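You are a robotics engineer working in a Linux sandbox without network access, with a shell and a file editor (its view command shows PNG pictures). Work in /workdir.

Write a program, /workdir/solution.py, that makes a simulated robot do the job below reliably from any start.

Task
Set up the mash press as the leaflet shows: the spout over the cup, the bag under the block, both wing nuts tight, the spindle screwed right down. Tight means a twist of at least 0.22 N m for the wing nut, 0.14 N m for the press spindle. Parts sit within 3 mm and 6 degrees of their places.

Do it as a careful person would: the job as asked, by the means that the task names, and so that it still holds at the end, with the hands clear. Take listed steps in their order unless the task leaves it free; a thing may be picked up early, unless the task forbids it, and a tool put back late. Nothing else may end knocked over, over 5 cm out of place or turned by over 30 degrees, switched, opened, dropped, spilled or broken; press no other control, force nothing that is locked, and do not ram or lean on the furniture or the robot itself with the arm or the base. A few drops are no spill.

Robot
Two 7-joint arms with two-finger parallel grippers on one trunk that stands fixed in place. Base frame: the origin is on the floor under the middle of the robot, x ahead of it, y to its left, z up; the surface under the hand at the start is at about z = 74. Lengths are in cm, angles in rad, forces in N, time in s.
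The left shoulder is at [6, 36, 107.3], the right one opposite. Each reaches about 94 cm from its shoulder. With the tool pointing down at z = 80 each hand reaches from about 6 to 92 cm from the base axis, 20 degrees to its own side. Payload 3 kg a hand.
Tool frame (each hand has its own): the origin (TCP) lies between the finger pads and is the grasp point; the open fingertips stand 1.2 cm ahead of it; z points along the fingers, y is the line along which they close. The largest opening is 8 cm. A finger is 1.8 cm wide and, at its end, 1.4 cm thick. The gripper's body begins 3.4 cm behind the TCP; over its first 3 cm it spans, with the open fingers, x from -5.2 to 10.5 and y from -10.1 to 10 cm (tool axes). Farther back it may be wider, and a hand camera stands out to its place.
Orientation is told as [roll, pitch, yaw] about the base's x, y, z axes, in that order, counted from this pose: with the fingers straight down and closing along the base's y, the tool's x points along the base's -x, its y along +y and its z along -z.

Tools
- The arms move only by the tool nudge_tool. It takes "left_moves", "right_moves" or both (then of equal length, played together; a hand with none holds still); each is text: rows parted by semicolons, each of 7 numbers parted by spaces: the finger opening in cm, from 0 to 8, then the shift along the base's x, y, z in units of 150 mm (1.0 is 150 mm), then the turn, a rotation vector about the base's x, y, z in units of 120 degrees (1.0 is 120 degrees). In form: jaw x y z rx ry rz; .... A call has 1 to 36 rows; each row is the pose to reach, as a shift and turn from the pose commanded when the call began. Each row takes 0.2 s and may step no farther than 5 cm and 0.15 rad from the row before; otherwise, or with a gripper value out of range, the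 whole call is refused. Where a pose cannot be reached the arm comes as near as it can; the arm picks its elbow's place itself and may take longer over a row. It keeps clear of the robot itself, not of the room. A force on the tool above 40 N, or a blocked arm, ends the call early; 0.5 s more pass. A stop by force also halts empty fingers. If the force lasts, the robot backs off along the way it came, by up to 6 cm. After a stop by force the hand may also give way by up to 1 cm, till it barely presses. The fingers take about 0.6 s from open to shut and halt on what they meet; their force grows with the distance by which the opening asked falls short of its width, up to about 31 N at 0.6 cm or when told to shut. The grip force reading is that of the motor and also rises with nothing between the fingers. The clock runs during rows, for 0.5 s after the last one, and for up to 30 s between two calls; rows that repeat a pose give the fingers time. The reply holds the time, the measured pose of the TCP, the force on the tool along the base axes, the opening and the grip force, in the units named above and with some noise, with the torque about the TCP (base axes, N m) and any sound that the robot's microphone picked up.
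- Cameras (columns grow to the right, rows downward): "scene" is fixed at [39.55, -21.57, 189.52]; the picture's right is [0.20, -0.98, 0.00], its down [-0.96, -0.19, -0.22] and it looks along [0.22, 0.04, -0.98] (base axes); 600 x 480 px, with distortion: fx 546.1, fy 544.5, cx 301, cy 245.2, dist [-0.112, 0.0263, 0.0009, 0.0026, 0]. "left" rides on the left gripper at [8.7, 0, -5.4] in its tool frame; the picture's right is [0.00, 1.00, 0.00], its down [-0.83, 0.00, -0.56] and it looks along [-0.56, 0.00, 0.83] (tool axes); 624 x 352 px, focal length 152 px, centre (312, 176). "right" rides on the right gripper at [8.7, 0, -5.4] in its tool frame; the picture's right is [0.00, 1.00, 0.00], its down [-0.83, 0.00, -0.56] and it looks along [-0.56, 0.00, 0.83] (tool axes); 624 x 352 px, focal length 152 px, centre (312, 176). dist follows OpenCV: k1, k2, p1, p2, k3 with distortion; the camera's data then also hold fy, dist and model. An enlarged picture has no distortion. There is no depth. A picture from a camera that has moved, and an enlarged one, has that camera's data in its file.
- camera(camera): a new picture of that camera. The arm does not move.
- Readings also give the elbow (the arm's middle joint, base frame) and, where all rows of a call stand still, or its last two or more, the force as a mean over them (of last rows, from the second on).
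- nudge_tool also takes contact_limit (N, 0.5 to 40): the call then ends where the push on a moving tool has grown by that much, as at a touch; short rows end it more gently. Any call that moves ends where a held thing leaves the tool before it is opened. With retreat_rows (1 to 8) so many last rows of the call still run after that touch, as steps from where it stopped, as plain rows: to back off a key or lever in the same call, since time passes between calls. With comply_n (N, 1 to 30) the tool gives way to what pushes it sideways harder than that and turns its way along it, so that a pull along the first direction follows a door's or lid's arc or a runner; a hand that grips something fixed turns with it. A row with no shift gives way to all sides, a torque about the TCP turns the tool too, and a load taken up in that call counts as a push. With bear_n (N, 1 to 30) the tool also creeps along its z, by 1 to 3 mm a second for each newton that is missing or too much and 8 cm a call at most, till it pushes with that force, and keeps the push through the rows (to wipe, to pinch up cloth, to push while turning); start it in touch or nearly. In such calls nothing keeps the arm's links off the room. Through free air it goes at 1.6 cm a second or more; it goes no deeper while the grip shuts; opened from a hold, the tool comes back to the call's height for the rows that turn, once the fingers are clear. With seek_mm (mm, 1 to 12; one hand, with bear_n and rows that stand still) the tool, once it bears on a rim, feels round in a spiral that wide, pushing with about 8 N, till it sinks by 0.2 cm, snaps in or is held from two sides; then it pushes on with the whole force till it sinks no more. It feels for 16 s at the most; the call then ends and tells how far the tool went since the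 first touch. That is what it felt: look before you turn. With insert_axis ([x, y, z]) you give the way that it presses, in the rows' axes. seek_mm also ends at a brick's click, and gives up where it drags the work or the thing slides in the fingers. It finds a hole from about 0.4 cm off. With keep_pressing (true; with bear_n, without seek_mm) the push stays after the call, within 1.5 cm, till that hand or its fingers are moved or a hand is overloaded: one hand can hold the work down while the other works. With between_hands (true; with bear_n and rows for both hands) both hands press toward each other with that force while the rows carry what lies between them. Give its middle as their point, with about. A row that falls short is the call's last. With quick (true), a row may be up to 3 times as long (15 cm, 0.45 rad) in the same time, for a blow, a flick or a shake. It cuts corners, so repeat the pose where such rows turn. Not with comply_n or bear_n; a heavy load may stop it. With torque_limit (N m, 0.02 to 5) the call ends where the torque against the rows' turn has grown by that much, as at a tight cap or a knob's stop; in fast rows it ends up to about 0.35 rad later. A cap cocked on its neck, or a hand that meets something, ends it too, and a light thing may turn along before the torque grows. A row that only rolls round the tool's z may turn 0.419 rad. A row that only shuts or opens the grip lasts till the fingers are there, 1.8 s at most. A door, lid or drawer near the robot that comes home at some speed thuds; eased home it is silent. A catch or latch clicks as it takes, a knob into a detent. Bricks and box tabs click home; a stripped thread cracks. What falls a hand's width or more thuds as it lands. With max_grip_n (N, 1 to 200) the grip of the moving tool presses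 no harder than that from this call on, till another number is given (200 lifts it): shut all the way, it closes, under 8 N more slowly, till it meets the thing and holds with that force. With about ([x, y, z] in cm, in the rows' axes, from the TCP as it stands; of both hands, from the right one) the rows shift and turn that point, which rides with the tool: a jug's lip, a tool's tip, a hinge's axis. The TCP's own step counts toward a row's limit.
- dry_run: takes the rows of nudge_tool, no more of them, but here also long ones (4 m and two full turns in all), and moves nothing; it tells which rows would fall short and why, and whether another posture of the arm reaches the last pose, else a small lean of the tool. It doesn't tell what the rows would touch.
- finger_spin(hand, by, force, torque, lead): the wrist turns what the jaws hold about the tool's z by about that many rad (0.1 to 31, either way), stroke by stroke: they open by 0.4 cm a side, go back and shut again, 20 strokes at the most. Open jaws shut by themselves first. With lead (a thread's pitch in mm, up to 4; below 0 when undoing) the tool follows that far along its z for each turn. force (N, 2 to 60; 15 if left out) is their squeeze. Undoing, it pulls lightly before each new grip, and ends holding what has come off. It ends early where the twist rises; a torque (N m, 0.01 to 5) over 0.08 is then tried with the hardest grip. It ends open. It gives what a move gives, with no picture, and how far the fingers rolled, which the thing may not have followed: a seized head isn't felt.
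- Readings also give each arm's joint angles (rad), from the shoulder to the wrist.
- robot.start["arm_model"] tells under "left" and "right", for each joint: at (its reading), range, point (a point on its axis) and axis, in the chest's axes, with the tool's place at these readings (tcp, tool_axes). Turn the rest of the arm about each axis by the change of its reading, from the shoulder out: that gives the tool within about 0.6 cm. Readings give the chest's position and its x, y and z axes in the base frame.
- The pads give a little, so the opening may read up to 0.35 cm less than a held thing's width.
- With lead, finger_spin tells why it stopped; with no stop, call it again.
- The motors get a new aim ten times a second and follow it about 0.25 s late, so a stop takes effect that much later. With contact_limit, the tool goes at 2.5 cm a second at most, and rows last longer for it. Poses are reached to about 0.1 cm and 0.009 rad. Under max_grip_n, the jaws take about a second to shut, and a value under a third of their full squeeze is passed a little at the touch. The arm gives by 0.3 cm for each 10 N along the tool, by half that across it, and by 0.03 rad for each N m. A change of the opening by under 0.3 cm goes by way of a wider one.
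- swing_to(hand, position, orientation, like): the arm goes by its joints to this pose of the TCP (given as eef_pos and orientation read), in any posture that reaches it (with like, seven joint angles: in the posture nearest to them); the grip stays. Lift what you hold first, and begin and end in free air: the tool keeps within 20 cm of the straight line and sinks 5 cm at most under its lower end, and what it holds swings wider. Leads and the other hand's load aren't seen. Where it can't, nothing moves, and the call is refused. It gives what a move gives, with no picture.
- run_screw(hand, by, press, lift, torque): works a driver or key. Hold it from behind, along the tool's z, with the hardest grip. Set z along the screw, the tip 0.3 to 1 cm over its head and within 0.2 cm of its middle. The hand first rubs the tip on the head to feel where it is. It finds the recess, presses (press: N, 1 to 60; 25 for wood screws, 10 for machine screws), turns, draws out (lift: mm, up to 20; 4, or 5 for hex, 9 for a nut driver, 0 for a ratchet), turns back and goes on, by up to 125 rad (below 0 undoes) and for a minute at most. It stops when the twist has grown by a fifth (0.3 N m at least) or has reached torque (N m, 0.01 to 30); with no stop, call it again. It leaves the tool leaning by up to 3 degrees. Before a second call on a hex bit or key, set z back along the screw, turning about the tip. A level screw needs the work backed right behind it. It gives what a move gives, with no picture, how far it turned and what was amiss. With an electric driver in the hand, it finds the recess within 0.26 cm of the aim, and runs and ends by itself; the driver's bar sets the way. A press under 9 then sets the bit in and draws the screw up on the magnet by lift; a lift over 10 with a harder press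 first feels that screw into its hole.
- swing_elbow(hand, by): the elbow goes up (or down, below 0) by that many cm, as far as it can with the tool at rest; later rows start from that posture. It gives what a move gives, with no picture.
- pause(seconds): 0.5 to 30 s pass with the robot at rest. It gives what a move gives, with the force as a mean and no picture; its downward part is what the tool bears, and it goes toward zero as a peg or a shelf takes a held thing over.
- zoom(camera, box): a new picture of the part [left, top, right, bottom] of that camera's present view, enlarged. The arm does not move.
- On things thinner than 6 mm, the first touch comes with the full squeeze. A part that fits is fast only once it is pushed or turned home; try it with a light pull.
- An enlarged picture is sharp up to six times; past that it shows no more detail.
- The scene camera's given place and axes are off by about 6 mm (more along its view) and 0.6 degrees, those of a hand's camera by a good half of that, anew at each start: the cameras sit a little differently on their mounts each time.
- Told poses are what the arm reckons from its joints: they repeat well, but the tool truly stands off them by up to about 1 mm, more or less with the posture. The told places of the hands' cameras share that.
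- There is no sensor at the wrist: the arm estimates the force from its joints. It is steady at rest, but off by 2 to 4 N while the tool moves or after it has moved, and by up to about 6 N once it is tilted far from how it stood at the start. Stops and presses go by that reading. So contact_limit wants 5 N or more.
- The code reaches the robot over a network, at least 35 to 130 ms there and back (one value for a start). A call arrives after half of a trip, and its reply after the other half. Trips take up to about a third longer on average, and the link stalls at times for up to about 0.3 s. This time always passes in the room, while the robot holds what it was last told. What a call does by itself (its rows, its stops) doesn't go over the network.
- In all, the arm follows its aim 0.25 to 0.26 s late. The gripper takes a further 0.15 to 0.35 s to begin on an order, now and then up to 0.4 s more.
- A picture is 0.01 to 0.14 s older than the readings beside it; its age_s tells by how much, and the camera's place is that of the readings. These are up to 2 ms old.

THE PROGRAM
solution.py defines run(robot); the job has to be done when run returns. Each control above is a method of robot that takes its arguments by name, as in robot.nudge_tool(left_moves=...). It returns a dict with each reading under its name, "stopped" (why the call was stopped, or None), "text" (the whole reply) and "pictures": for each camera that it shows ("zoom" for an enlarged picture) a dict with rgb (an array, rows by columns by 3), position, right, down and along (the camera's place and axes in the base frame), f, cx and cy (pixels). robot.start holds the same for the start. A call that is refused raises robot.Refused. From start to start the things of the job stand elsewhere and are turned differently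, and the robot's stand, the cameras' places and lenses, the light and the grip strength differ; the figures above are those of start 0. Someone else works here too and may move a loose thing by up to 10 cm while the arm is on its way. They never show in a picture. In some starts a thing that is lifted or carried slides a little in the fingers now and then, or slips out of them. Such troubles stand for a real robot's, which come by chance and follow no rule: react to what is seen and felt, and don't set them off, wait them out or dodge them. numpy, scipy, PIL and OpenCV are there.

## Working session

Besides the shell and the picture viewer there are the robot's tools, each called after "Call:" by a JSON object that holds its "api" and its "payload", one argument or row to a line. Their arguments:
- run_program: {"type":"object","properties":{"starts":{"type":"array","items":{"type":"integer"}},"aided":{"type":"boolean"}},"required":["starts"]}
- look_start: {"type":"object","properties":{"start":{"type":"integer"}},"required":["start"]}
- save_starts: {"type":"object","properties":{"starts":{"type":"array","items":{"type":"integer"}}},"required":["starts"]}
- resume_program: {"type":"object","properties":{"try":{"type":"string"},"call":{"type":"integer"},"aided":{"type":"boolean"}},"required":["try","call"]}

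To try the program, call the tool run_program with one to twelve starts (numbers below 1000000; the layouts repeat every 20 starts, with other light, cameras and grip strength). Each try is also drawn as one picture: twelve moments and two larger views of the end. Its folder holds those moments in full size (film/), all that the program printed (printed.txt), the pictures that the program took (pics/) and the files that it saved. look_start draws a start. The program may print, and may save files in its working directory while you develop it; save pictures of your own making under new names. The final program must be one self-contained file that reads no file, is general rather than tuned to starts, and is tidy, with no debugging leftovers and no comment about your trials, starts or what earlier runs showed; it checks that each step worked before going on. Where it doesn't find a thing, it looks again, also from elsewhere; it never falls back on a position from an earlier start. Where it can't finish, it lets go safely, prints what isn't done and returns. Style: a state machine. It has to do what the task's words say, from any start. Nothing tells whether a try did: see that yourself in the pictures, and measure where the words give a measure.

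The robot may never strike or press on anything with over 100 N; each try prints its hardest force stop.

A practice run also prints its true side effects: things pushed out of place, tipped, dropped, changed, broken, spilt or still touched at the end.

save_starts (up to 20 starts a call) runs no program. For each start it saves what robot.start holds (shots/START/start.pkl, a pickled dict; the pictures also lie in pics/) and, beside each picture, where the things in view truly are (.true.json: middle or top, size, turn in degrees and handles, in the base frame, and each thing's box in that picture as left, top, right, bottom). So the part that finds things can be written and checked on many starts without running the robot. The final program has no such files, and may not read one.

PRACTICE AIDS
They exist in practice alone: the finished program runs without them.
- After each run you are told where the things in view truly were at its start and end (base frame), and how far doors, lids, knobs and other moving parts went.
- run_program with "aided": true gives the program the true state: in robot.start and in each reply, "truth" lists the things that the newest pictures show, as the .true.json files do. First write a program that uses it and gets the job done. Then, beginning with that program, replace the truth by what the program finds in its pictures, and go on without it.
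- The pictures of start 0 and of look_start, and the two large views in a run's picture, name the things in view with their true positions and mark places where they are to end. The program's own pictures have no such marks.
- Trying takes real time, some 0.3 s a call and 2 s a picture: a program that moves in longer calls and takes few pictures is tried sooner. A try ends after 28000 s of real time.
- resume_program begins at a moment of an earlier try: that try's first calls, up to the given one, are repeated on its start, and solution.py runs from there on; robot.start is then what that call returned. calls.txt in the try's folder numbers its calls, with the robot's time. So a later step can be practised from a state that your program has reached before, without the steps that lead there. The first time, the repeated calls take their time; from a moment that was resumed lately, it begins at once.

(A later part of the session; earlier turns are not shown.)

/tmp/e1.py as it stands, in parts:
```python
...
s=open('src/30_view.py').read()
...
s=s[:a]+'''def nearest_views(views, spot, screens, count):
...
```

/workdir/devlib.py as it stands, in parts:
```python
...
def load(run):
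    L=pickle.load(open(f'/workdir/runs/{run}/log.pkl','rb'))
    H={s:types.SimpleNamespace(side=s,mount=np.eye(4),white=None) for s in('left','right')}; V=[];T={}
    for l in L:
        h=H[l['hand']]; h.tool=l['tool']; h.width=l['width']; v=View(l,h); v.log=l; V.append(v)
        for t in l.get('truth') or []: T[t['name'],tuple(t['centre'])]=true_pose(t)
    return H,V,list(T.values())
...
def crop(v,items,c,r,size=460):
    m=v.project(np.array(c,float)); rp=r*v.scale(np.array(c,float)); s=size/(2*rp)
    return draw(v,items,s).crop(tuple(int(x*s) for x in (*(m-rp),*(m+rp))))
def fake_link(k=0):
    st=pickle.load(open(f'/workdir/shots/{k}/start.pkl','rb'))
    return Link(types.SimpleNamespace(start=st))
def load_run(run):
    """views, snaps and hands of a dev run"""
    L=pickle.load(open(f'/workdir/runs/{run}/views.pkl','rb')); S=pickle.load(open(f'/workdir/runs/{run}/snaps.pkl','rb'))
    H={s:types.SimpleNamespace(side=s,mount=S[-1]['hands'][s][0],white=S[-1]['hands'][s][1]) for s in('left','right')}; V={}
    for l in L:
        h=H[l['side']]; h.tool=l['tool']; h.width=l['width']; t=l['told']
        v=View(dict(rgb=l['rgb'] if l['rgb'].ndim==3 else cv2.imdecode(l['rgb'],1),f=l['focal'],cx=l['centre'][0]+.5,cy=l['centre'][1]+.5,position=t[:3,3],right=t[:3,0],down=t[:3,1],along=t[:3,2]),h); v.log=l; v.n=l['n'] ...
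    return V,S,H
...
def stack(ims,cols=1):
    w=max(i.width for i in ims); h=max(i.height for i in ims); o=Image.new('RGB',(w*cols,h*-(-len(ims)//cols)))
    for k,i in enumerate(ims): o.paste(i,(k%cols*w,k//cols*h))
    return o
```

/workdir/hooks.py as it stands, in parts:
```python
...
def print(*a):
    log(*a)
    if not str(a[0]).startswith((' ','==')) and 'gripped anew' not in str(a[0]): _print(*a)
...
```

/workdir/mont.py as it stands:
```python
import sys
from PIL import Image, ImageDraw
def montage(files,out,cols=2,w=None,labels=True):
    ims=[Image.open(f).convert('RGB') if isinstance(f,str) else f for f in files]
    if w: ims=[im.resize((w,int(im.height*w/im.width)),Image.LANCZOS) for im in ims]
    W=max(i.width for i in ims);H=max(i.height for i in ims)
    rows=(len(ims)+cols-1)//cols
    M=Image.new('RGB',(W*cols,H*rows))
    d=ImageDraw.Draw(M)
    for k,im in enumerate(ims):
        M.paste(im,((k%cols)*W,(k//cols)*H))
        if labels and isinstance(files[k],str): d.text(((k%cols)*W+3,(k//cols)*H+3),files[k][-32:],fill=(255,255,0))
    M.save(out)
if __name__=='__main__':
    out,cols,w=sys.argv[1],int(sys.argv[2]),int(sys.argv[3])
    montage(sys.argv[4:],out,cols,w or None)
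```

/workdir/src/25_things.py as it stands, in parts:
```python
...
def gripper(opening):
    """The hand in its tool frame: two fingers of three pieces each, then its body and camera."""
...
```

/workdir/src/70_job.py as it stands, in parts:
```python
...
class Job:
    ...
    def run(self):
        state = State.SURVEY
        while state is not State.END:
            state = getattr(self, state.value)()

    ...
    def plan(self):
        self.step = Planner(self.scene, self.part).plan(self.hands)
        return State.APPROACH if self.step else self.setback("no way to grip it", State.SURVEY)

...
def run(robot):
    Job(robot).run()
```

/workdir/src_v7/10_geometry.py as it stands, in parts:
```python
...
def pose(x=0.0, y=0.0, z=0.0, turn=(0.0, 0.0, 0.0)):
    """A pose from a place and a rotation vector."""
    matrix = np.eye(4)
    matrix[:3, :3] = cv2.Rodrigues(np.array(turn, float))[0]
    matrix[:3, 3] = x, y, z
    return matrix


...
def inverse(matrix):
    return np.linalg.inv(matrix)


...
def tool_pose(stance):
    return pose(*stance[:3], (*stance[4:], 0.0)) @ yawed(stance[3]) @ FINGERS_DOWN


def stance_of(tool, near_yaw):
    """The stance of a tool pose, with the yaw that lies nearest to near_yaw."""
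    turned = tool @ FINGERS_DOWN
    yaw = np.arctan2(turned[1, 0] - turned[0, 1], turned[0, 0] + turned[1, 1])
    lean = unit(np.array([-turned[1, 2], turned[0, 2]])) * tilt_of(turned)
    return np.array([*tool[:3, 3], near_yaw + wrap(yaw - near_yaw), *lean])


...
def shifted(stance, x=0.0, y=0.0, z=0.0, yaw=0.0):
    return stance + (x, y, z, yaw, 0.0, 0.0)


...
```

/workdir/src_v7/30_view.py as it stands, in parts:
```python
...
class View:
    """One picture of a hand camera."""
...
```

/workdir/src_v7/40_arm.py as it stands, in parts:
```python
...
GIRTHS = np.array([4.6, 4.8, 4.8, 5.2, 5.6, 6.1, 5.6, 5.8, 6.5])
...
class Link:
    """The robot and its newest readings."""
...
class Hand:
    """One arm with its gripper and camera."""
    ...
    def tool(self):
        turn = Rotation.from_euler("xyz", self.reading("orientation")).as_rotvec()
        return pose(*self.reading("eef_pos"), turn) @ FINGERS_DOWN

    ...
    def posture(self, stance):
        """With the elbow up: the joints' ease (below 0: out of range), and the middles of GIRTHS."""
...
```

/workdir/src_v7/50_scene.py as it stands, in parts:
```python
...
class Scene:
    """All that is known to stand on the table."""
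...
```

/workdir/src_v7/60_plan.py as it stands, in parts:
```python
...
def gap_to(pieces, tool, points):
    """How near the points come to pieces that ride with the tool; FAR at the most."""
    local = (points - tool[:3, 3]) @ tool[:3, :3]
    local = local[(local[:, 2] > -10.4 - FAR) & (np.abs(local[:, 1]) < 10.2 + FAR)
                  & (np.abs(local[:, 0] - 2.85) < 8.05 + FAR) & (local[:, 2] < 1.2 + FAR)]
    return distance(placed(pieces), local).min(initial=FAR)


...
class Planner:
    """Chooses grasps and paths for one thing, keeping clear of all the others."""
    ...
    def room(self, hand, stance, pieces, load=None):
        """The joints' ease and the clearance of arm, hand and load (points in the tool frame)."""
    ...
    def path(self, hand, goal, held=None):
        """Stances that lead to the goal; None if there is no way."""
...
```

Call:
{"api": "run_program", "payload": {
  "starts": [120,121,122,123,124,125,126,127,128,129]
}}

```text
start 120: the program ran to its end; ended at 984 s after 500 calls; force stops 0; side effects: none; picture: runs/062_start120/film.png
truly, at the start (base frame, cm): drip cup middle [55.3, -14.3, 75.8], turned -124.0 degrees; drip pan middle [48.5, 3.6, 75.0], turned -102.0 degrees; perforated barrel middle [73.6, 9.4, 77.3], turned -120.0 degrees; cassava mash bag middle [86.4, 17.7, 76.6], turned -116.0 degrees; pressing block middle [80.3, -33.4, 75.8], turned -52.0 degrees; cross beam middle [56.5, -31.0, 75.4], turned -66.0 degrees; wing nut middle [69.5, -30.9, 75.2], turned -88.0 degrees; wing nut middle [64.6, -44.8, 75.2], turned 72.0 degrees; press spindle middle [92.8, -42.0, 75.5], turned 46.0 degrees
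truly, at the end (base frame, cm): drip cup middle [62.1, -14.0, 76.4], turned -113.0 degrees; drip pan middle [70.4, -14.0, 79.5], turned -91.0 degrees; perforated barrel middle [72.2, -13.9, 82.2], turned -93.0 degrees; cassava mash bag middle [72.2, -14.0, 82.0], turned 116.0 degrees; pressing block middle [72.2, -13.9, 86.4], turned 65.0 degrees; cross beam middle [72.1, -14.0, 91.4], turned -90.0 degrees; wing nut middle [72.0, -6.2, 93.2], turned -173.0 degrees; wing nut middle [72.0, -21.8, 93.2], turned -8.0 degrees; press spindle middle [72.1, -14.0, 93.2], turned 101.0 degrees
bag: set down to be gripped anew
spindle: set down to be gripped anew
The press is set up.

start 121: the program ran to its end; ended at 1031 s after 554 calls; force stops 0; side effects: none; picture: runs/062_start121/film.png
truly, at the start (base frame, cm): drip cup middle [53.7, -6.7, 75.8], turned -125.0 degrees; drip pan middle [57.1, 9.5, 75.0], turned 88.0 degrees; perforated barrel middle [77.3, -3.8, 77.3], turned -83.0 degrees; cassava mash bag middle [76.3, 6.2, 76.6], turned -91.0 degrees; pressing block middle [70.5, -39.2, 75.8], turned 10.0 degrees; cross beam middle [45.0, -40.4, 75.4], turned 20.0 degrees; wing nut middle [50.3, -27.4, 75.2], turned -40.0 degrees; wing nut middle [49.7, -50.2, 75.2], turned 173.0 degrees; press spindle middle [84.7, -48.9, 75.5], turned 81.0 degrees
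truly, at the end (base frame, cm): drip cup middle [57.0, -19.0, 76.4], turned -170.0 degrees; drip pan middle [65.4, -19.0, 79.5], turned -90.0 degrees; perforated barrel middle [67.0, -19.0, 82.2], turned -30.0 degrees; cassava mash bag middle [67.2, -18.9, 82.0], turned -69.0 degrees; pressing block middle [67.0, -19.0, 86.4], turned 19.0 degrees; cross beam middle [67.1, -19.0, 91.4], turned 90.0 degrees; wing nut middle [67.1, -26.8, 93.2], turned -43.0 degrees; wing nut middle [67.1, -11.2, 93.2], turned -178.0 degrees; press spindle middle [67.1, -19.0, 93.2], turned 124.0 degrees
block: it is not where it was
nut: it slipped from the fingers
nut: it slipped from the fingers
spindle: it slipped from the fingers
spindle: set down to be gripped anew
The press is set up.

start 122: the program ran to its end; ended at 1509 s after 798 calls; force stops 0; side effects: none; picture: runs/062_start122/film.png
truly, at the start (base frame, cm): drip cup middle [49.6, -11.8, 75.8], turned 171.0 degrees; drip pan middle [59.7, 5.5, 75.0], turned 89.0 degrees; perforated barrel middle [78.6, -8.2, 77.3], turned 154.0 degrees; cassava mash bag middle [75.4, 2.8, 76.6], turned 70.0 degrees; pressing block middle [71.0, -37.4, 75.8], turned -77.0 degrees; cross beam middle [47.4, -42.4, 75.4], turned 126.0 degrees; wing nut middle [52.7, -27.9, 75.2], turned -92.0 degrees; wing nut middle [61.5, -38.9, 75.2], turned -110.0 degrees; press spindle middle [83.1, -49.0, 75.5], turned -161.0 degrees; new millstone middle [59.6, -62.5, 76.5], turned -80.0 degrees
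truly, at the end (base frame, cm): drip cup middle [57.0, -19.0, 76.4], turned 170.0 degrees; drip pan middle [65.4, -19.0, 79.5], turned -89.0 degrees; perforated barrel middle [67.1, -19.1, 82.2], turned 154.0 degrees; cassava mash bag middle [67.1, -19.1, 82.0], turned -20.0 degrees; pressing block middle [67.1, -19.2, 86.4], turned 105.0 degrees; cross beam middle [67.1, -19.0, 91.4], turned -90.0 degrees; wing nut middle [67.1, -11.2, 93.2], turned 180.0 degrees; wing nut middle [67.1, -26.8, 93.2], turned 172.0 degrees; press spindle middle [67.1, -19.0, 93.2], turned 3.0 degrees
block: it slipped from the fingers
beam: it slipped from the fingers
spindle: it slipped from the fingers
spindle: it is not where it was
spindle: it is not where it was
spindle: it is not where it was
spindle: it is not where it was
spindle: it is not where it was
spindle: no room for the fingers
spindle: it is not where it was
spindle: it slipped from the fingers
spindle: set down to be gripped anew
spindle: set down to be gripped anew
The press is set up.

start 123: the program ran to its end; ended at 1217 s after 618 calls; force stops 0; side effects: none; picture: runs/062_start123/film.png
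truly, at the start (base frame, cm): drip cup middle [52.7, -7.1, 75.8], turned 9.0 degrees; drip pan middle [52.7, 8.5, 75.0], turned -137.0 degrees; perforated barrel middle [82.0, 4.4, 77.3], turned 77.0 degrees; cassava mash bag middle [80.6, 14.4, 76.6], turned -42.0 degrees; pressing block middle [81.2, -33.2, 75.8], turned -66.0 degrees; cross beam middle [47.7, -30.3, 75.4], turned 62.0 degrees; wing nut middle [59.3, -23.7, 75.2], turned 89.0 degrees; wing nut middle [68.2, -30.0, 75.2], turned 23.0 degrees; press spindle middle [62.8, -44.5, 75.5], turned -157.0 degrees; new millstone middle [64.6, -57.5, 76.5], turned -80.0 degrees; thumb nut middle [58.1, -67.5, 74.8], turned 90.0 degrees; spindle holder middle [78.1, -43.5, 75.8], turned -90.0 degrees; cracked millstone middle [79.1, -57.5, 76.5], turned -90.0 degrees
truly, at the end (base frame, cm): drip cup middle [62.0, -13.9, 76.4], turned -43.0 degrees; drip pan middle [70.2, -13.9, 79.5], turned -90.0 degrees; perforated barrel middle [72.0, -13.9, 82.2], turned -25.0 degrees; cassava mash bag middle [72.0, -13.9, 82.0], turned -80.0 degrees; pressing block middle [72.0, -13.9, 86.4], turned 48.0 degrees; cross beam middle [72.0, -13.9, 91.4], turned 90.0 degrees; wing nut middle [72.1, -6.2, 93.2], turned 11.0 degrees; wing nut middle [72.1, -21.8, 93.2], turned -5.0 degrees; press spindle middle [72.0, -13.9, 93.3], turned 147.0 degrees
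barrel: set down to be gripped anew
bag: could not grip it
bag: set down to be gripped anew
beam: it slipped from the fingers
nut: set down to be gripped anew
spindle: set down to be gripped anew
The press is set up.

start 124: the program ran to its end; ended at 1043 s after 539 calls; force stops 0; side effects: none; picture: runs/062_start124/film.png
truly, at the start (base frame, cm): drip cup middle [57.9, -11.5, 75.8], turned 4.0 degrees; drip pan middle [41.2, 3.2, 75.0], turned -111.0 degrees; perforated barrel middle [66.4, 9.0, 77.3], turned -99.0 degrees; cassava mash bag middle [76.1, 13.1, 76.6], turned 24.0 degrees; pressing block middle [77.6, -39.2, 75.8], turned -178.0 degrees; cross beam middle [43.4, -40.4, 75.4], turned -147.0 degrees; wing nut middle [58.8, -41.6, 75.2], turned -149.0 degrees; wing nut middle [77.9, -31.5, 75.2], turned -112.0 degrees; press spindle middle [89.5, -48.4, 75.5], turned 171.0 degrees
truly, at the end (base frame, cm): drip cup middle [57.1, -19.0, 76.4], turned 10.0 degrees; drip pan middle [65.3, -19.0, 79.5], turned -91.0 degrees; perforated barrel middle [67.1, -18.9, 82.2], turned -114.0 degrees; cassava mash bag middle [67.1, -19.0, 82.0], turned -14.0 degrees; pressing block middle [67.1, -18.8, 86.4], turned -108.0 degrees; cross beam middle [67.1, -18.9, 91.4], turned -90.0 degrees; wing nut middle [67.1, -26.8, 93.2], turned 172.0 degrees; wing nut middle [67.1, -11.2, 93.2], turned -175.0 degrees; press spindle middle [67.1, -18.9, 93.2], turned 124.0 degrees
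bag: could not grip it
bag: set down to be gripped anew
beam: it is not where it was
nut: set down to be gripped anew
spindle: set down to be gripped anew
The press is set up.

start 125: the program ran to its end; ended at 855 s after 468 calls; force stops 0; side effects: none; picture: runs/062_start125/film.png
truly, at the start (base frame, cm): drip cup middle [51.6, -12.2, 75.8], turned -78.0 degrees; drip pan middle [61.0, 17.3, 75.0], turned 175.0 degrees; perforated barrel middle [69.1, 2.0, 77.3], turned 97.0 degrees; cassava mash bag middle [56.0, -2.6, 76.6], turned -26.0 degrees; pressing block middle [73.1, -39.3, 75.8], turned -79.0 degrees; cross beam middle [49.0, -39.8, 75.4], turned 154.0 degrees; wing nut middle [63.5, -39.5, 75.2], turned -146.0 degrees; wing nut middle [61.9, -51.0, 75.2], turned -37.0 degrees; press spindle middle [89.6, -49.5, 75.5], turned 30.0 degrees; new millstone middle [59.6, -62.5, 76.5], turned -80.0 degrees; thumb nut middle [53.1, -72.5, 74.8], turned 90.0 degrees; spindle holder middle [73.1, -48.5, 75.8], turned -90.0 degrees
truly, at the end (base frame, cm): drip cup middle [57.1, -19.0, 76.4], turned -171.0 degrees; drip pan middle [65.4, -19.0, 79.5], turned -89.0 degrees; perforated barrel middle [67.1, -19.0, 82.2], turned 81.0 degrees; cassava mash bag middle [67.2, -19.0, 82.0], turned -49.0 degrees; pressing block middle [67.1, -19.0, 86.4], turned 33.0 degrees; cross beam middle [67.1, -18.9, 91.4], turned -90.0 degrees; wing nut middle [67.1, -26.8, 93.2], turned 176.0 degrees; wing nut middle [67.1, -11.2, 93.2], turned 6.0 degrees; press spindle middle [67.1, -18.9, 93.2], turned -135.0 degrees
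spindle: set down to be gripped anew
The press is set up.

start 126: the program ran to its end; ended at 988 s after 524 calls; force stops 0; side effects: none; picture: runs/062_start126/film.png
truly, at the start (base frame, cm): drip cup middle [59.1, -6.8, 75.8], turned -130.0 degrees; drip pan middle [62.6, 9.4, 75.0], turned -164.0 degrees; perforated barrel middle [82.3, -3.8, 77.3], turned -108.0 degrees; cassava mash bag middle [79.4, 7.9, 76.6], turned 1.0 degrees; pressing block middle [84.2, -24.2, 75.8], turned 72.0 degrees; cross beam middle [52.8, -24.1, 75.4], turned -58.0 degrees; wing nut middle [67.7, -33.0, 75.2], turned -113.0 degrees; wing nut middle [54.0, -38.8, 75.2], turned 85.0 degrees; press spindle middle [81.2, -36.3, 75.5], turned 97.0 degrees
truly, at the end (base frame, cm): drip cup middle [62.1, -13.9, 76.4], turned 106.0 degrees; drip pan middle [70.4, -14.0, 79.5], turned -91.0 degrees; perforated barrel middle [72.1, -14.0, 82.2], turned 118.0 degrees; cassava mash bag middle [72.1, -14.0, 82.0], turned -15.0 degrees; pressing block middle [72.2, -14.1, 86.4], turned 106.0 degrees; cross beam middle [72.1, -13.9, 91.4], turned -90.0 degrees; wing nut middle [72.1, -21.8, 93.2], turned 175.0 degrees; wing nut middle [72.1, -6.2, 93.2], turned 8.0 degrees; press spindle middle [72.1, -13.9, 93.2], turned 135.0 degrees
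barrel: set down to be gripped anew
bag: set down to be gripped anew
spindle: set down to be gripped anew
The press is set up.

start 127: the program ran to its end; ended at 1574 s after 777 calls; force stops 7, the hardest at 42 N; side effects: none; picture: runs/062_start127/film.png
truly, at the start (base frame, cm): drip cup middle [53.5, 1.1, 75.8], turned 135.0 degrees; drip pan middle [57.5, 16.1, 75.0], turned 60.0 degrees; perforated barrel middle [84.5, -0.8, 77.3], turned 7.0 degrees; cassava mash bag middle [80.9, 9.3, 76.6], turned 28.0 degrees; pressing block middle [83.7, -24.5, 75.8], turned -83.0 degrees; cross beam middle [56.5, -28.5, 75.4], turned -27.0 degrees; wing nut middle [71.0, -34.2, 75.2], turned 154.0 degrees; wing nut middle [49.8, -42.6, 75.2], turned 164.0 degrees; press spindle middle [71.4, -45.2, 75.5], turned 23.0 degrees; new millstone middle [64.6, -57.5, 76.5], turned -80.0 degrees
truly, at the end (base frame, cm): drip cup middle [62.0, -14.1, 76.4], turned 82.0 degrees; drip pan middle [70.3, -14.0, 79.5], turned -89.0 degrees; perforated barrel middle [72.1, -14.0, 82.2], turned -39.0 degrees; cassava mash bag middle [72.1, -14.0, 82.0], turned 24.0 degrees; pressing block middle [72.2, -14.1, 86.4], turned -50.0 degrees; cross beam middle [72.0, -14.1, 91.4], turned 90.0 degrees; wing nut middle [72.1, -21.8, 93.2], turned 173.0 degrees; wing nut middle [72.0, -6.2, 93.2], turned -176.0 degrees; press spindle middle [72.0, -14.1, 93.2], turned 135.0 degrees
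barrel: it is not where it was
barrel: could not carry it over
barrel: could not carry it over
barrel: set down to be gripped anew
barrel: could not grip it
barrel: could not grip it
barrel: could not grip it
barrel: could not carry it over
barrel: it slipped from the fingers
barrel: set down to be gripped anew
barrel: set down to be gripped anew
bag: set down to be gripped anew
nut: set down to be gripped anew
nut: it slipped from the fingers
nut: it slipped from the fingers
spindle: set down to be gripped anew
The press is set up.

start 128: the program ran to its end; ended at 1179 s after 619 calls; force stops 0; side effects: none; picture: runs/062_start128/film.png
truly, at the start (base frame, cm): drip cup middle [50.6, -6.7, 75.8], turned -69.0 degrees; drip pan middle [62.5, 11.7, 75.0], turned 169.0 degrees; perforated barrel middle [84.1, -1.3, 77.3], turned -70.0 degrees; cassava mash bag middle [79.1, 11.4, 76.6], turned 4.0 degrees; pressing block middle [83.8, -32.1, 75.8], turned -1.0 degrees; cross beam middle [51.5, -28.1, 75.4], turned 121.0 degrees; wing nut middle [65.0, -29.8, 75.2], turned 0.0 degrees; wing nut middle [62.8, -33.7, 75.2], turned 172.0 degrees; press spindle middle [70.7, -39.6, 75.5], turned -134.0 degrees; new millstone middle [64.6, -57.5, 76.5], turned -80.0 degrees
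truly, at the end (base frame, cm): drip cup middle [62.0, -14.0, 76.4], turned -118.0 degrees; drip pan middle [70.4, -13.9, 79.5], turned -90.0 degrees; perforated barrel middle [72.1, -14.0, 82.2], turned 154.0 degrees; cassava mash bag middle [72.1, -14.0, 82.0], turned 43.0 degrees; pressing block middle [72.1, -13.9, 86.4], turned -24.0 degrees; cross beam middle [72.0, -14.0, 91.4], turned 90.0 degrees; wing nut middle [72.1, -6.2, 93.2], turned 9.0 degrees; wing nut middle [72.1, -21.8, 93.2], turned 174.0 degrees; press spindle middle [72.0, -14.0, 93.2], turned 75.0 degrees
barrel: set down to be gripped anew
bag: it is not where it was
nut: set down to be gripped anew
spindle: set down to be gripped anew
spindle: it slipped from the fingers
The press is set up.

start 129: the program ran to its end; ended at 1004 s after 519 calls; force stops 1, the hardest at 40 N; side effects: none; picture: runs/062_start129/film.png
truly, at the start (base frame, cm): drip cup middle [55.4, -8.6, 75.8], turned 133.0 degrees; drip pan middle [62.7, 7.9, 75.0], turned -146.0 degrees; perforated barrel middle [78.3, -10.7, 77.3], turned 39.0 degrees; cassava mash bag middle [79.2, 10.1, 76.6], turned -128.0 degrees; pressing block middle [73.9, -37.9, 75.8], turned 128.0 degrees; cross beam middle [44.5, -31.9, 75.4], turned 27.0 degrees; wing nut middle [62.6, -36.2, 75.2], turned -135.0 degrees; wing nut middle [60.6, -45.6, 75.2], turned -162.0 degrees; press spindle middle [83.9, -46.9, 75.5], turned -4.0 degrees
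truly, at the end (base frame, cm): drip cup middle [57.1, -19.0, 76.4], turned 133.0 degrees; drip pan middle [65.3, -18.9, 79.5], turned -91.0 degrees; perforated barrel middle [67.1, -18.9, 82.2], turned 38.0 degrees; cassava mash bag middle [67.0, -19.0, 82.0], turned -143.0 degrees; pressing block middle [67.1, -19.0, 86.4], turned -116.0 degrees; cross beam middle [67.0, -19.0, 91.4], turned 90.0 degrees; wing nut middle [67.1, -11.2, 93.2], turned -168.0 degrees; wing nut middle [67.1, -26.8, 93.2], turned 165.0 degrees; press spindle middle [67.0, -19.0, 93.2], turned 123.0 degrees
pan: it is not where it was
bag: set down to be gripped anew
spindle: set down to be gripped anew
The press is set up.
```

```bash
cd /workdir; cp solution.py solution_062.py; ls runs/062_start127; ls runs/062_start127/pics | head -8; sed -n 1,6p runs/062_start127/calls.txt; grep -n -i "stop\|force" runs/062_start127/calls.txt | head; cat runs/062_start127/printed.txt | head -30; ls runs/062_start127/pics | wc -l
```

```text
calls.txt
film
film.png
pics
printed.txt
solution.py
000_left.json
000_left.png
000_right.json
000_right.png
000_scene.json
000_scene.png
003_zoom.json
003_zoom.png
1 1.9 s nudge_tool
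2 3.3 s nudge_tool
3 3.4 s zoom
4 5.2 s nudge_tool
5 5.4 s zoom
6 8.4 s nudge_tool
barrel: it is not where it was
barrel: could not carry it over
barrel: could not carry it over
barrel: set down to be gripped anew
barrel: could not grip it
barrel: could not grip it
barrel: could not grip it
barrel: could not carry it over
barrel: it slipped from the fingers
barrel: set down to be gripped anew
barrel: set down to be gripped anew
bag: set down to be gripped anew
nut: set down to be gripped anew
nut: it slipped from the fingers
nut: it slipped from the fingers
spindle: set down to be gripped anew
The press is set up.
314
```

View /workdir/runs/062_start127/film.png

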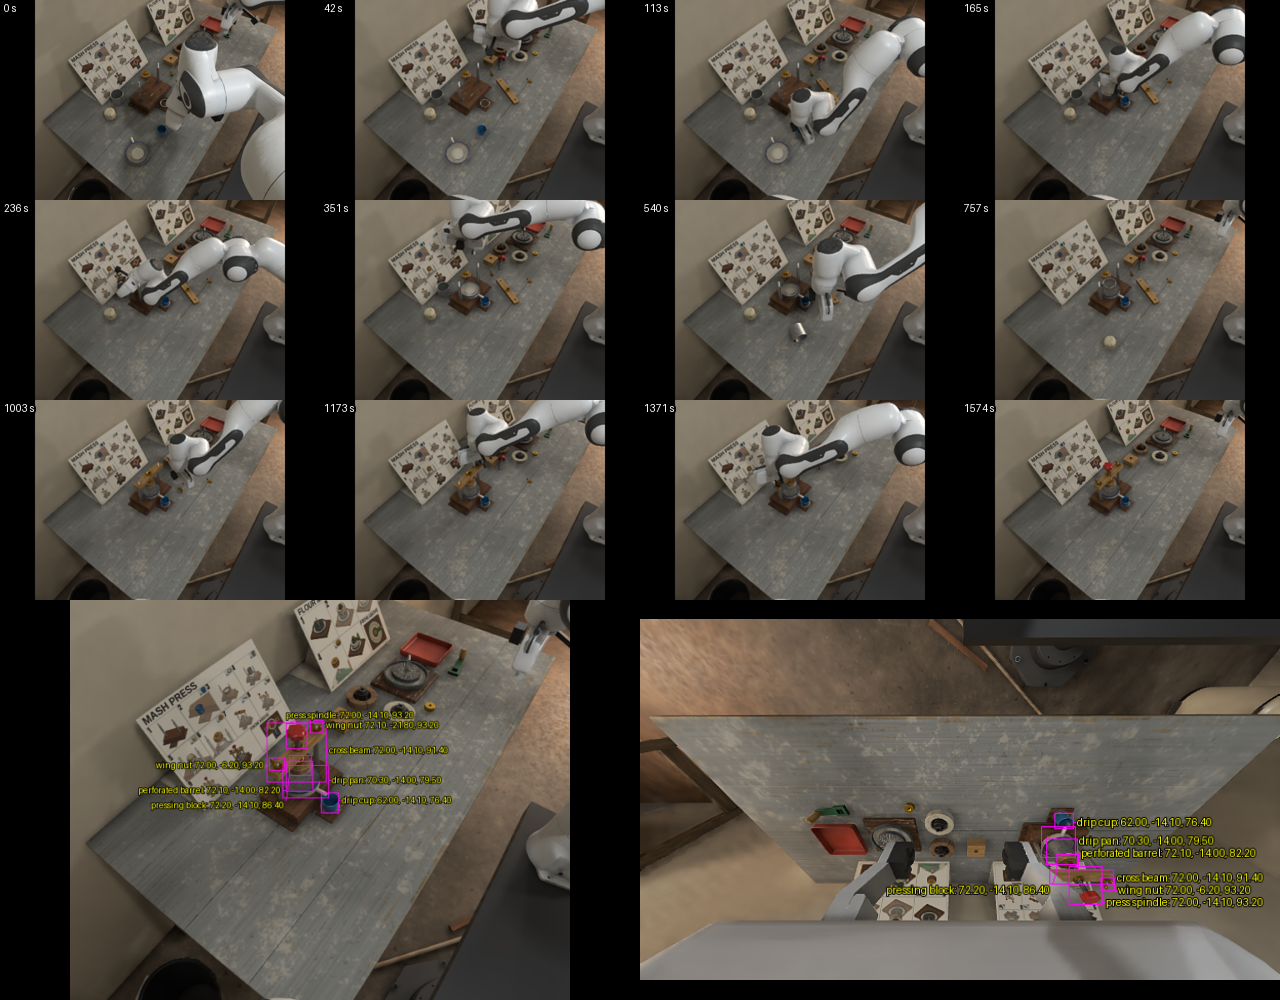

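```bash
cd /workdir; cat runs/062_start127/pics/003_zoom.json; awk '$2>160 && $2<560 {printf "%s:%s:%s ", $1,$2,substr($4,1,7)}' runs/062_start127/calls.txt | fold -w 220; echo; ls runs/062_start127/pics | grep png | sed -n 20,75p | tr '\n' ' '; cat tmp/v1.py; ls runs/062_start127/film
```

```text
{"position": [42.88, 14.05, 113.34], "right": [0.0019, 1.0, -0.0047], "down": [0.9403, -0.0002, 0.3401], "along": [0.3401, -0.005, -0.9403], "f": 243.4, "cx": 312.0, "cy": 281.6, "age_s": 0.097}69:161.8:nudge_t 70:163.4:pause 71:164.6:nudge_t 72:165.8:nudge_t 73:166.8:swing_e 74:169.9:nudge_t 75:170.0:zoom 76:173.7:nudge_t 77:173.8:zoom 78:180.6:nudge_t 79:186.0:nudge_t 80:187.2:swing_e 81:188.4:nudge_t 82:188.
5:zoom 83:194.1:nudge_t 84:195.0:swing_e 85:199.3:nudge_t 86:199.5:zoom 87:200.7:swing_e 88:204.3:nudge_t 89:204.5:zoom 90:205.6:swing_e 91:209.3:nudge_t 92:209.4:zoom 93:210.5:swing_e 94:214.2:nudge_t 95:214.3:zoom 96:2
23.8:swing_e 97:226.5:nudge_t 98:227.8:swing_e 99:229.1:nudge_t 100:229.2:zoom 101:231.5:nudge_t 102:234.2:nudge_t 103:235.8:nudge_t 104:237.4:pause 105:237.5:zoom 106:239.2:nudge_t 107:240.8:pause 108:241.8:nudge_t 109:
243.4:pause 110:244.3:nudge_t 111:246.3:nudge_t 112:247.4:nudge_t 113:250.4:nudge_t 114:250.5:zoom 115:254.2:nudge_t 116:254.3:zoom 117:258.0:nudge_t 118:258.1:zoom 119:259.2:swing_e 120:262.9:nudge_t 121:263.0:zoom 122:
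276.2:swing_e 123:284.4:nudge_t 124:286.4:nudge_t 125:288.1:swing_e 126:289.6:nudge_t 127:289.7:zoom 128:292.1:nudge_t 129:293.8:nudge_t 130:295.0:nudge_t 131:297.7:nudge_t 132:297.8:zoom 133:301.5:nudge_t 134:301.6:zoom
 135:302.5:swing_e 136:306.2:nudge_t 137:306.3:zoom 138:307.4:swing_e 139:311.1:nudge_t 140:311.3:zoom 141:322.6:swing_e 142:330.6:nudge_t 143:332.8:nudge_t 144:334.0:swing_e 145:335.4:nudge_t 146:335.5:zoom 147:336.6:sw
ing_e 148:338.9:nudge_t 149:341.1:nudge_t 150:342.0:nudge_t 151:342.9:swing_e 152:345.9:nudge_t 153:346.1:zoom 154:347.0:swing_e 155:350.6:nudge_t 156:350.7:zoom 157:354.4:nudge_t 158:354.5:zoom 159:358.2:nudge_t 160:358
.3:zoom 161:369.5:swing_e 162:377.4:nudge_t 163:379.4:nudge_t 164:380.6:swing_e 165:382.0:nudge_t 166:382.1:zoom 167:383.6:swing_e 168:385.9:nudge_t 169:387.4:nudge_t 170:388.8:nudge_t 171:391.4:nudge_t 172:391.6:zoom 17
3:395.2:nudge_t 174:395.3:zoom 175:399.0:nudge_t 176:399.1:zoom 177:400.0:swing_e 178:403.7:nudge_t 179:403.8:zoom 180:414.0:swing_e 181:422.1:nudge_t 182:424.2:nudge_t 183:425.2:swing_e 184:426.7:nudge_t 185:426.8:zoom 
186:428.4:swing_e 187:430.6:nudge_t 188:433.2:nudge_t 189:435.0:nudge_t 190:435.1:zoom 191:436.6:nudge_t 192:437.9:pause 193:440.2:nudge_t 194:441.8:pause 195:442.8:nudge_t 196:444.2:nudge_t 197:447.1:nudge_t 198:447.1:z
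oom 199:450.8:nudge_t 200:450.9:zoom 201:454.6:nudge_t 202:454.7:zoom 203:455.9:swing_e 204:459.6:nudge_t 205:459.7:zoom 206:477.8:swing_e 207:479.2:nudge_t 208:479.3:zoom 209:483.0:nudge_t 210:483.1:zoom 211:486.8:nudge
_t 212:486.9:zoom 213:487.8:swing_e 214:491.4:nudge_t 215:491.6:zoom 216:504.9:swing_e 217:511.6:nudge_t 218:512.9:nudge_t 219:513.0:zoom 220:515.4:nudge_t 221:518.0:nudge_t 222:519.9:nudge_t 223:520.0:zoom 224:525.8:nud
ge_t 225:526.8:nudge_t 226:529.1:nudge_t 227:530.4:nudge_t 228:532.2:nudge_t 229:536.3:nudge_t 230:536.4:zoom 231:540.1:nudge_t 232:540.2:zoom 233:543.9:nudge_t 234:544.0:zoom 235:547.7:nudge_t 236:547.8:zoom 
054_zoom.png 057_zoom.png 068_zoom.png 070_zoom.png 074_zoom.png 079_zoom.png 083_zoom.png 093_zoom.png 096_zoom.png 102_zoom.png 107_zoom.png 110_zoom.png 113_zoom.png 117_zoom.png 123_zoom.png 129_zoom.png 139_zoom.png 141_zoom.png 143_zoom.png 146_zoom.png 153_zoom.png 159_zoom.png 161_zoom.png 164_zoom.png 168_zoom.png 175_zoom.png 182_zoom.png 186_zoom.png 188_zoom.png 190_zoom.png 197_zoom.png 204_zoom.png 206_zoom.png 208_zoom.png 211_zoom.png 218_zoom.png 223_zoom.png 232_zoom.png 234_zoom.png 236_zoom.png 240_zoom.png 243_zoom.png 245_zoom.png 248_zoom.png 251_zoom.png 256_zoom.png 260_zoom.png 267_zoom.png 270_zoom.png 272_zoom.png 274_zoom.png 276_zoom.png 278_zoom.png 281_zoom.png 283_zoom.png 286_zoom.png import sys
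from PIL import Image, ImageDraw
run=sys.argv[1]; ns=sys.argv[3:]
ims=[Image.open(f'/workdir/runs/{run}/pics/{int(n):03d}_zoom.png').convert('RGB') for n in ns]
cols=int(sys.argv[2]); w,h=520,293
o=Image.new('RGB',(w*cols,h*-(-len(ims)//cols)))
for k,(i,n) in enumerate(zip(ims,ns)):
    i=i.resize((w,h),Image.LANCZOS); ImageDraw.Draw(i).text((4,4),n,fill=(255,0,0)); o.paste(i,(k%cols*w,k//cols*h))
o.save('/workdir/tmp/v.png')
00_0s.png
01_42s.png
02_113s.png
03_165s.png
04_236s.png
05_351s.png
06_540s.png
07_757s.png
08_1003s.png
09_1173s.png
10_1371s.png
11_1574s.png
```

Call:
{"api": "save_starts", "payload": {
  "starts": [122,123,124,127,129]
}}

```text
shots/122: start.pkl, pics/000_scene.true.json, pics/000_right.true.json, pics/000_left.true.json
shots/123: start.pkl, pics/000_scene.true.json, pics/000_right.true.json, pics/000_left.true.json
shots/124: start.pkl, pics/000_scene.true.json, pics/000_right.true.json, pics/000_left.true.json
shots/127: start.pkl, pics/000_scene.true.json, pics/000_right.true.json, pics/000_left.true.json
shots/129: start.pkl, pics/000_scene.true.json, pics/000_right.true.json, pics/000_left.true.json
```

```bash
cd /workdir; cat > plain.py <<'EOF'
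"""views of a run made without hooks: {call: View}"""
from devlib import *
import json
def load_plain(run):
    st=pickle.load(open(f"shots/{run.split('start')[1]}/start.pkl",'rb')); link=Link(types.SimpleNamespace(start=st)); R=Hand(link,'right')
    cam_in_tool=inverse(R.lens.tool)@R.lens.told
    calls=[l.split() for l in open(f'runs/{run}/calls.txt')]; zs=[(int(c[0]),float(c[1])) for c in calls if c[-1]=='zoom']
    files=sorted(glob.glob(f'runs/{run}/pics/*_zoom.png'),key=lambda f:int(os.path.basename(f).split('_')[0])); assert len(files)==len(zs),(len(files),len(zs))
    h=types.SimpleNamespace(side='right',mount=np.eye(4),white=None,width=8.0); V={}
    for (n,t),f in zip(zs,files):
        d=json.load(open(f[:-3]+'json')); d['rgb']=np.array(Image.open(f).convert('RGB')); h.tool=np.eye(4); v=View(d,h); h.tool=v.told@inverse(cam_in_tool); v=View(d,h); v.n=n; v.t=t; V[n]=v
    return V,h,link
def mont(V,ns,cols=3):
    ims=[]
    for n in ns:
        i=Image.fromarray(V[n].rgb).resize((520,293)); ImageDraw.Draw(i).text((4,4),str(n),fill=(255,0,0)); ims.append(i)
    stack(ims,cols).save('tmp/v.png')
if __name__=='__main__':
    V,h,link=load_plain(sys.argv[1]); a,b=map(int,sys.argv[2:4])
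    for n,v in V.items():
        if a<=n<=b and (len(sys.argv)<5 or v.tool[2,3]<96): print(n,v.t,stance_of(v.tool,0.5))
    if len(sys.argv)>4: mont(V,[int(x) for x in sys.argv[4:]])
EOF
python3 plain.py 062_start127 76 236 82 100 105 127 146 190 198 219 223
```

```text
82 188.5 [84.37 -0.84 85.68 -0.26 -0.12 -0.44]
100 229.2 [85.3  -7.06 85.6   3.33  0.33 -0.69]
105 237.5 [85.29 -7.06 79.9   3.33  0.32 -0.69]
127 289.7 [85.18 -6.71 85.56  3.34  0.34 -0.69]
146 335.5 [85.21 -6.75 85.53  3.33  0.33 -0.69]
166 382.1 [85.21 -6.74 85.62  3.34  0.34 -0.69]
185 426.8 [85.15 -6.73 85.56  3.33  0.34 -0.69]
190 435.1 [85.25 -6.85 79.84  3.33  0.32 -0.69]
219 513.0 [ 81.6  -15.67  86.56  -0.    -0.    -0.15]
223 520.0 [ 81.53 -15.63  80.6    0.02   0.    -0.15]
```

View /workdir/tmp/v.png

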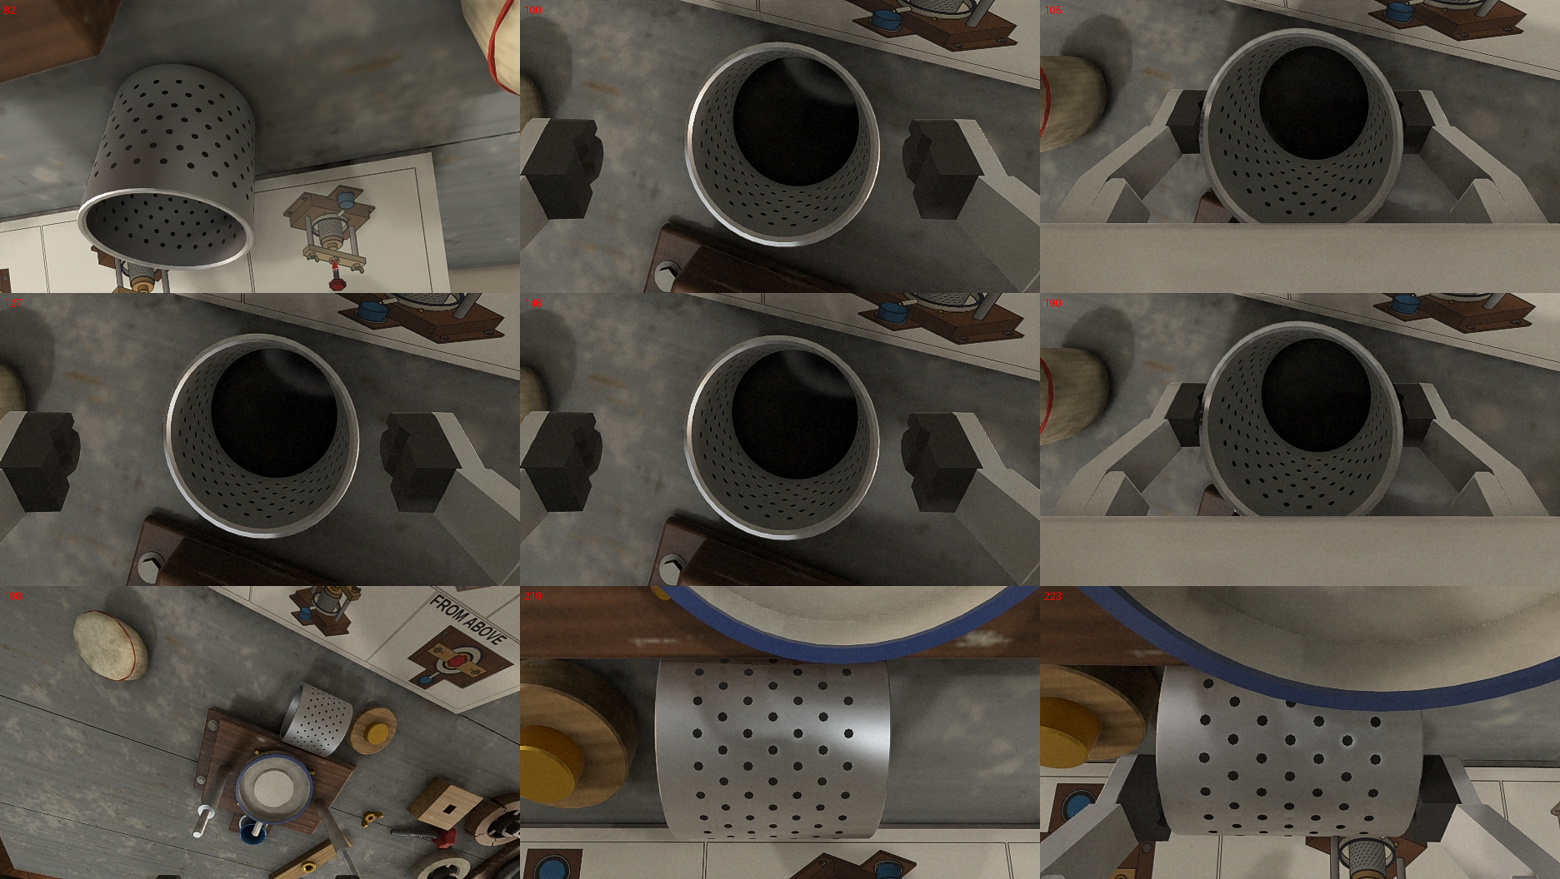

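```bash
cd /workdir; cat > t_127.py <<'EOF'
from devlib import *
V,S,H=load_run('060_start87'); s=[s for s in S if s['state']=='PLAN' and s['part']==2][0]
sc=Scene()
for th,d in zip(sc.things,s['things']): vars(th).update(d)
link=fake_link(127); hands=[Hand(link,'right'),Hand(link,'left')]; part=sc.parts[2]; part.place=pose(85.3,-7.06,74)
P=Planner(sc,part); g=np.array([85.29,-7.06,79.6,3.33,.32,-.69])
if __name__=='__main__':
  for z in (0,2,4,6):
    e,links=hands[0].posture(shifted(g,z=z)); d,i=P.tree.query(links); print(z,round(e,2),(d-GIRTHS),gap_to(gripper(8),tool_pose(shifted(g,z=z)),P.points))
  e,links=hands[0].posture(g); print(links); print(P.points[P.tree.query(links)[1]])
  for n in range(5):
    t0=time.time(); p=P.plan(hands); print(p.hand.side,p.cost,p.grasp,p.seats,P.room(p.hand,p.grasp,p.hold.gripper),time.time()-t0); part.failures.append(tool_pose(p.grasp))
EOF
python3 t_127.py
cat > solution.py <<'EOF'
def run(robot):
    print(robot.start["text"])
EOF
```

```text
0 0.35 [ 1.21  1.84  2.26  3.01  2.54  3.15  9.47 15.02 18.33] 0.5384643483803768
2 0.37 [ 1.59  2.43  1.99  2.93  3.31  4.88 10.53 15.93 19.85] 1.6802375836599177
4 0.15 [ 1.63  3.48  1.8   2.24  1.    1.8   8.68 15.88 21.59] 1.6974922579413372
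6 0.35 [ 2.16  4.83  2.5   1.91  2.29  4.13 10.62 17.33 23.29] 2.0
[[ 76.1  -11.32  90.25]
 [ 72.34 -13.06  94.6 ]
 [ 69.03 -13.13  91.71]
 [ 65.71 -13.19  88.82]
 [ 63.19 -10.28  87.73]
 [ 60.67  -7.37  86.64]
 [ 56.34  -9.99  92.9 ]
 [ 53.28 -14.07  99.7 ]
 [ 50.85 -18.87 106.78]]
[[ 72.6   -6.7   89.8 ]
 [ 71.99  -6.51  93.55]
 [ 71.6   -6.78  90.  ]
 [ 66.58 -13.29  80.65]
 [ 66.96 -11.76  80.66]
 [ 61.59 -11.51  78.42]
 [ 63.2  -13.72  80.01]
 [ 71.75 -21.46  93.55]
 [ 71.66 -21.72  93.55]]
right 3.5430733906056338 [85.3  -7.06 79.6   3.33  0.33 -0.69] False (np.float64(0.35292958564204335), np.float64(0.4956847710364156)) 7.3927600383758545
right 4.143073390605633 [85.3  -7.06 79.6   3.33  0.33 -0.69] False (np.float64(0.35292958564204335), np.float64(0.4956847710364156)) 7.205820560455322
right 4.743073390605633 [85.3  -7.06 79.6   3.33  0.33 -0.69] False (np.float64(0.35292958564204335), np.float64(0.4956847710364156)) 7.4502434730529785
right 5.343073390605634 [85.3  -7.06 79.6   3.33  0.33 -0.69] False (np.float64(0.35292958564204335), np.float64(0.4956847710364156)) 7.42573356628418
right 5.943073390605634 [85.3  -7.06 79.6   3.33  0.33 -0.69] False (np.float64(0.35292958564204335), np.float64(0.4956847710364156)) 7.254969358444214
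```

Call:
{"api": "resume_program", "payload": {
  "try": "062_start127",
  "call": 103
}}

```text
start 127: the program ran to its end; ended at 236 s after 0 calls; force stops 1, the hardest at 40 N; side effects: mp basket is still touched; picture: runs/064_start127/film.png
truly, at the start (base frame, cm): drip cup middle [53.5, 1.1, 75.8], turned 135.0 degrees; drip pan middle [57.5, 16.1, 75.0], turned 60.0 degrees; perforated barrel middle [84.5, -0.8, 77.3], turned 7.0 degrees; cassava mash bag middle [80.9, 9.3, 76.6], turned 28.0 degrees; pressing block middle [83.7, -24.5, 75.8], turned -83.0 degrees; cross beam middle [56.5, -28.5, 75.4], turned -27.0 degrees; wing nut middle [71.0, -34.2, 75.2], turned 154.0 degrees; wing nut middle [49.8, -42.6, 75.2], turned 164.0 degrees; press spindle middle [71.4, -45.2, 75.5], turned 23.0 degrees; new millstone middle [64.6, -57.5, 76.5], turned -80.0 degrees
truly, at the end (base frame, cm): drip cup middle [62.0, -14.1, 76.4], turned 82.0 degrees; drip pan middle [70.3, -14.0, 79.5], turned -89.0 degrees; perforated barrel middle [85.3, -6.8, 77.5], turned 7.0 degrees; cassava mash bag middle [80.9, 9.3, 76.6], turned 28.0 degrees; pressing block middle [83.7, -24.5, 75.8], turned -83.0 degrees; cross beam middle [56.5, -28.5, 75.4], turned -27.0 degrees; wing nut middle [71.0, -34.2, 75.2], turned 154.0 degrees; wing nut middle [49.8, -42.6, 75.2], turned 164.0 degrees; press spindle middle [71.4, -45.2, 75.5], turned 23.0 degrees; leaflet middle [99.4, -14.0, 87.3], turned -90.0 degrees; spindle holder middle [78.0, -43.5, 75.8], turned -90.0 degrees
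time: 235.8
left_eef_pos: [34.03, 49.96, 112.01]
left_orientation: [-0.002, -0.005, 0.0]
left_ft_force: [-0.4, 0.2, 0.4]
left_mean force: [-0.17, 0.56, 0.28]
left_ft_torque: [-0.07, -0.08, 0.0]
left_gripper_width: 7.99
left_grasp_force: 0.1
left_joint angles: [-0.173, -0.819, -0.236, 2.641, -0.175, 1.306, -0.29]
left_elbow: [-11.7, 34.92, 134.81]
right_eef_pos: [85.32, -6.99, 79.92]
right_orientation: [-0.227, 0.74, -3.042]
right_ft_force: [-0.7, -1.2, 0.3]
right_mean force: [1.45, -1.4, -1.83]
right_ft_torque: [0.23, -0.06, -0.12]
right_gripper_width: 7.14
right_grasp_force: 24.0
right_joint angles: [0.279, 1.168, 0.115, 1.258, 0.068, -0.044, -3.117]
right_elbow: [36.8, -26.19, 112.19]
right joints allow a turn about the tool's z of: [5.934, -1.396]
chest position: [-0.01, -0.01, 107.3]
chest axes: [[1.0, 0.0, 0.0], [0.0, 1.0, 0.0001], [0.0, -0.0001, 1.0]]
stops so far: 1, the hardest at 40 N
stopped in row 1 (right hand): the force on the tool passed its limit at 40 N (the readings are from after the stop); the commanded pose is now the measured one
```

```bash
cd /workdir; ls runs/064_start127 runs/064_start127/film runs/064_start127/pics; cp solution_062.py solution.py; python3 - <<'EOF'
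from PIL import Image
import glob
f=sorted(glob.glob('/workdir/runs/062_start127/film/04*'))[0]; im=Image.open(f); print(im.size)
im.crop((150,130,400,330)).resize((1000,800),Image.LANCZOS).save('/workdir/tmp/v.png')
EOF
```

```text
runs/064_start127:
calls.txt
film
film.png
printed.txt
solution.py

runs/064_start127/film:
00_0s.png
01_12s.png
02_31s.png
03_55s.png
04_69s.png
05_106s.png
06_128s.png
07_147s.png
08_165s.png
09_186s.png
10_224s.png
11_236s.png
(640, 400)ls: cannot access 'runs/064_start127/pics': No such file or directory
```

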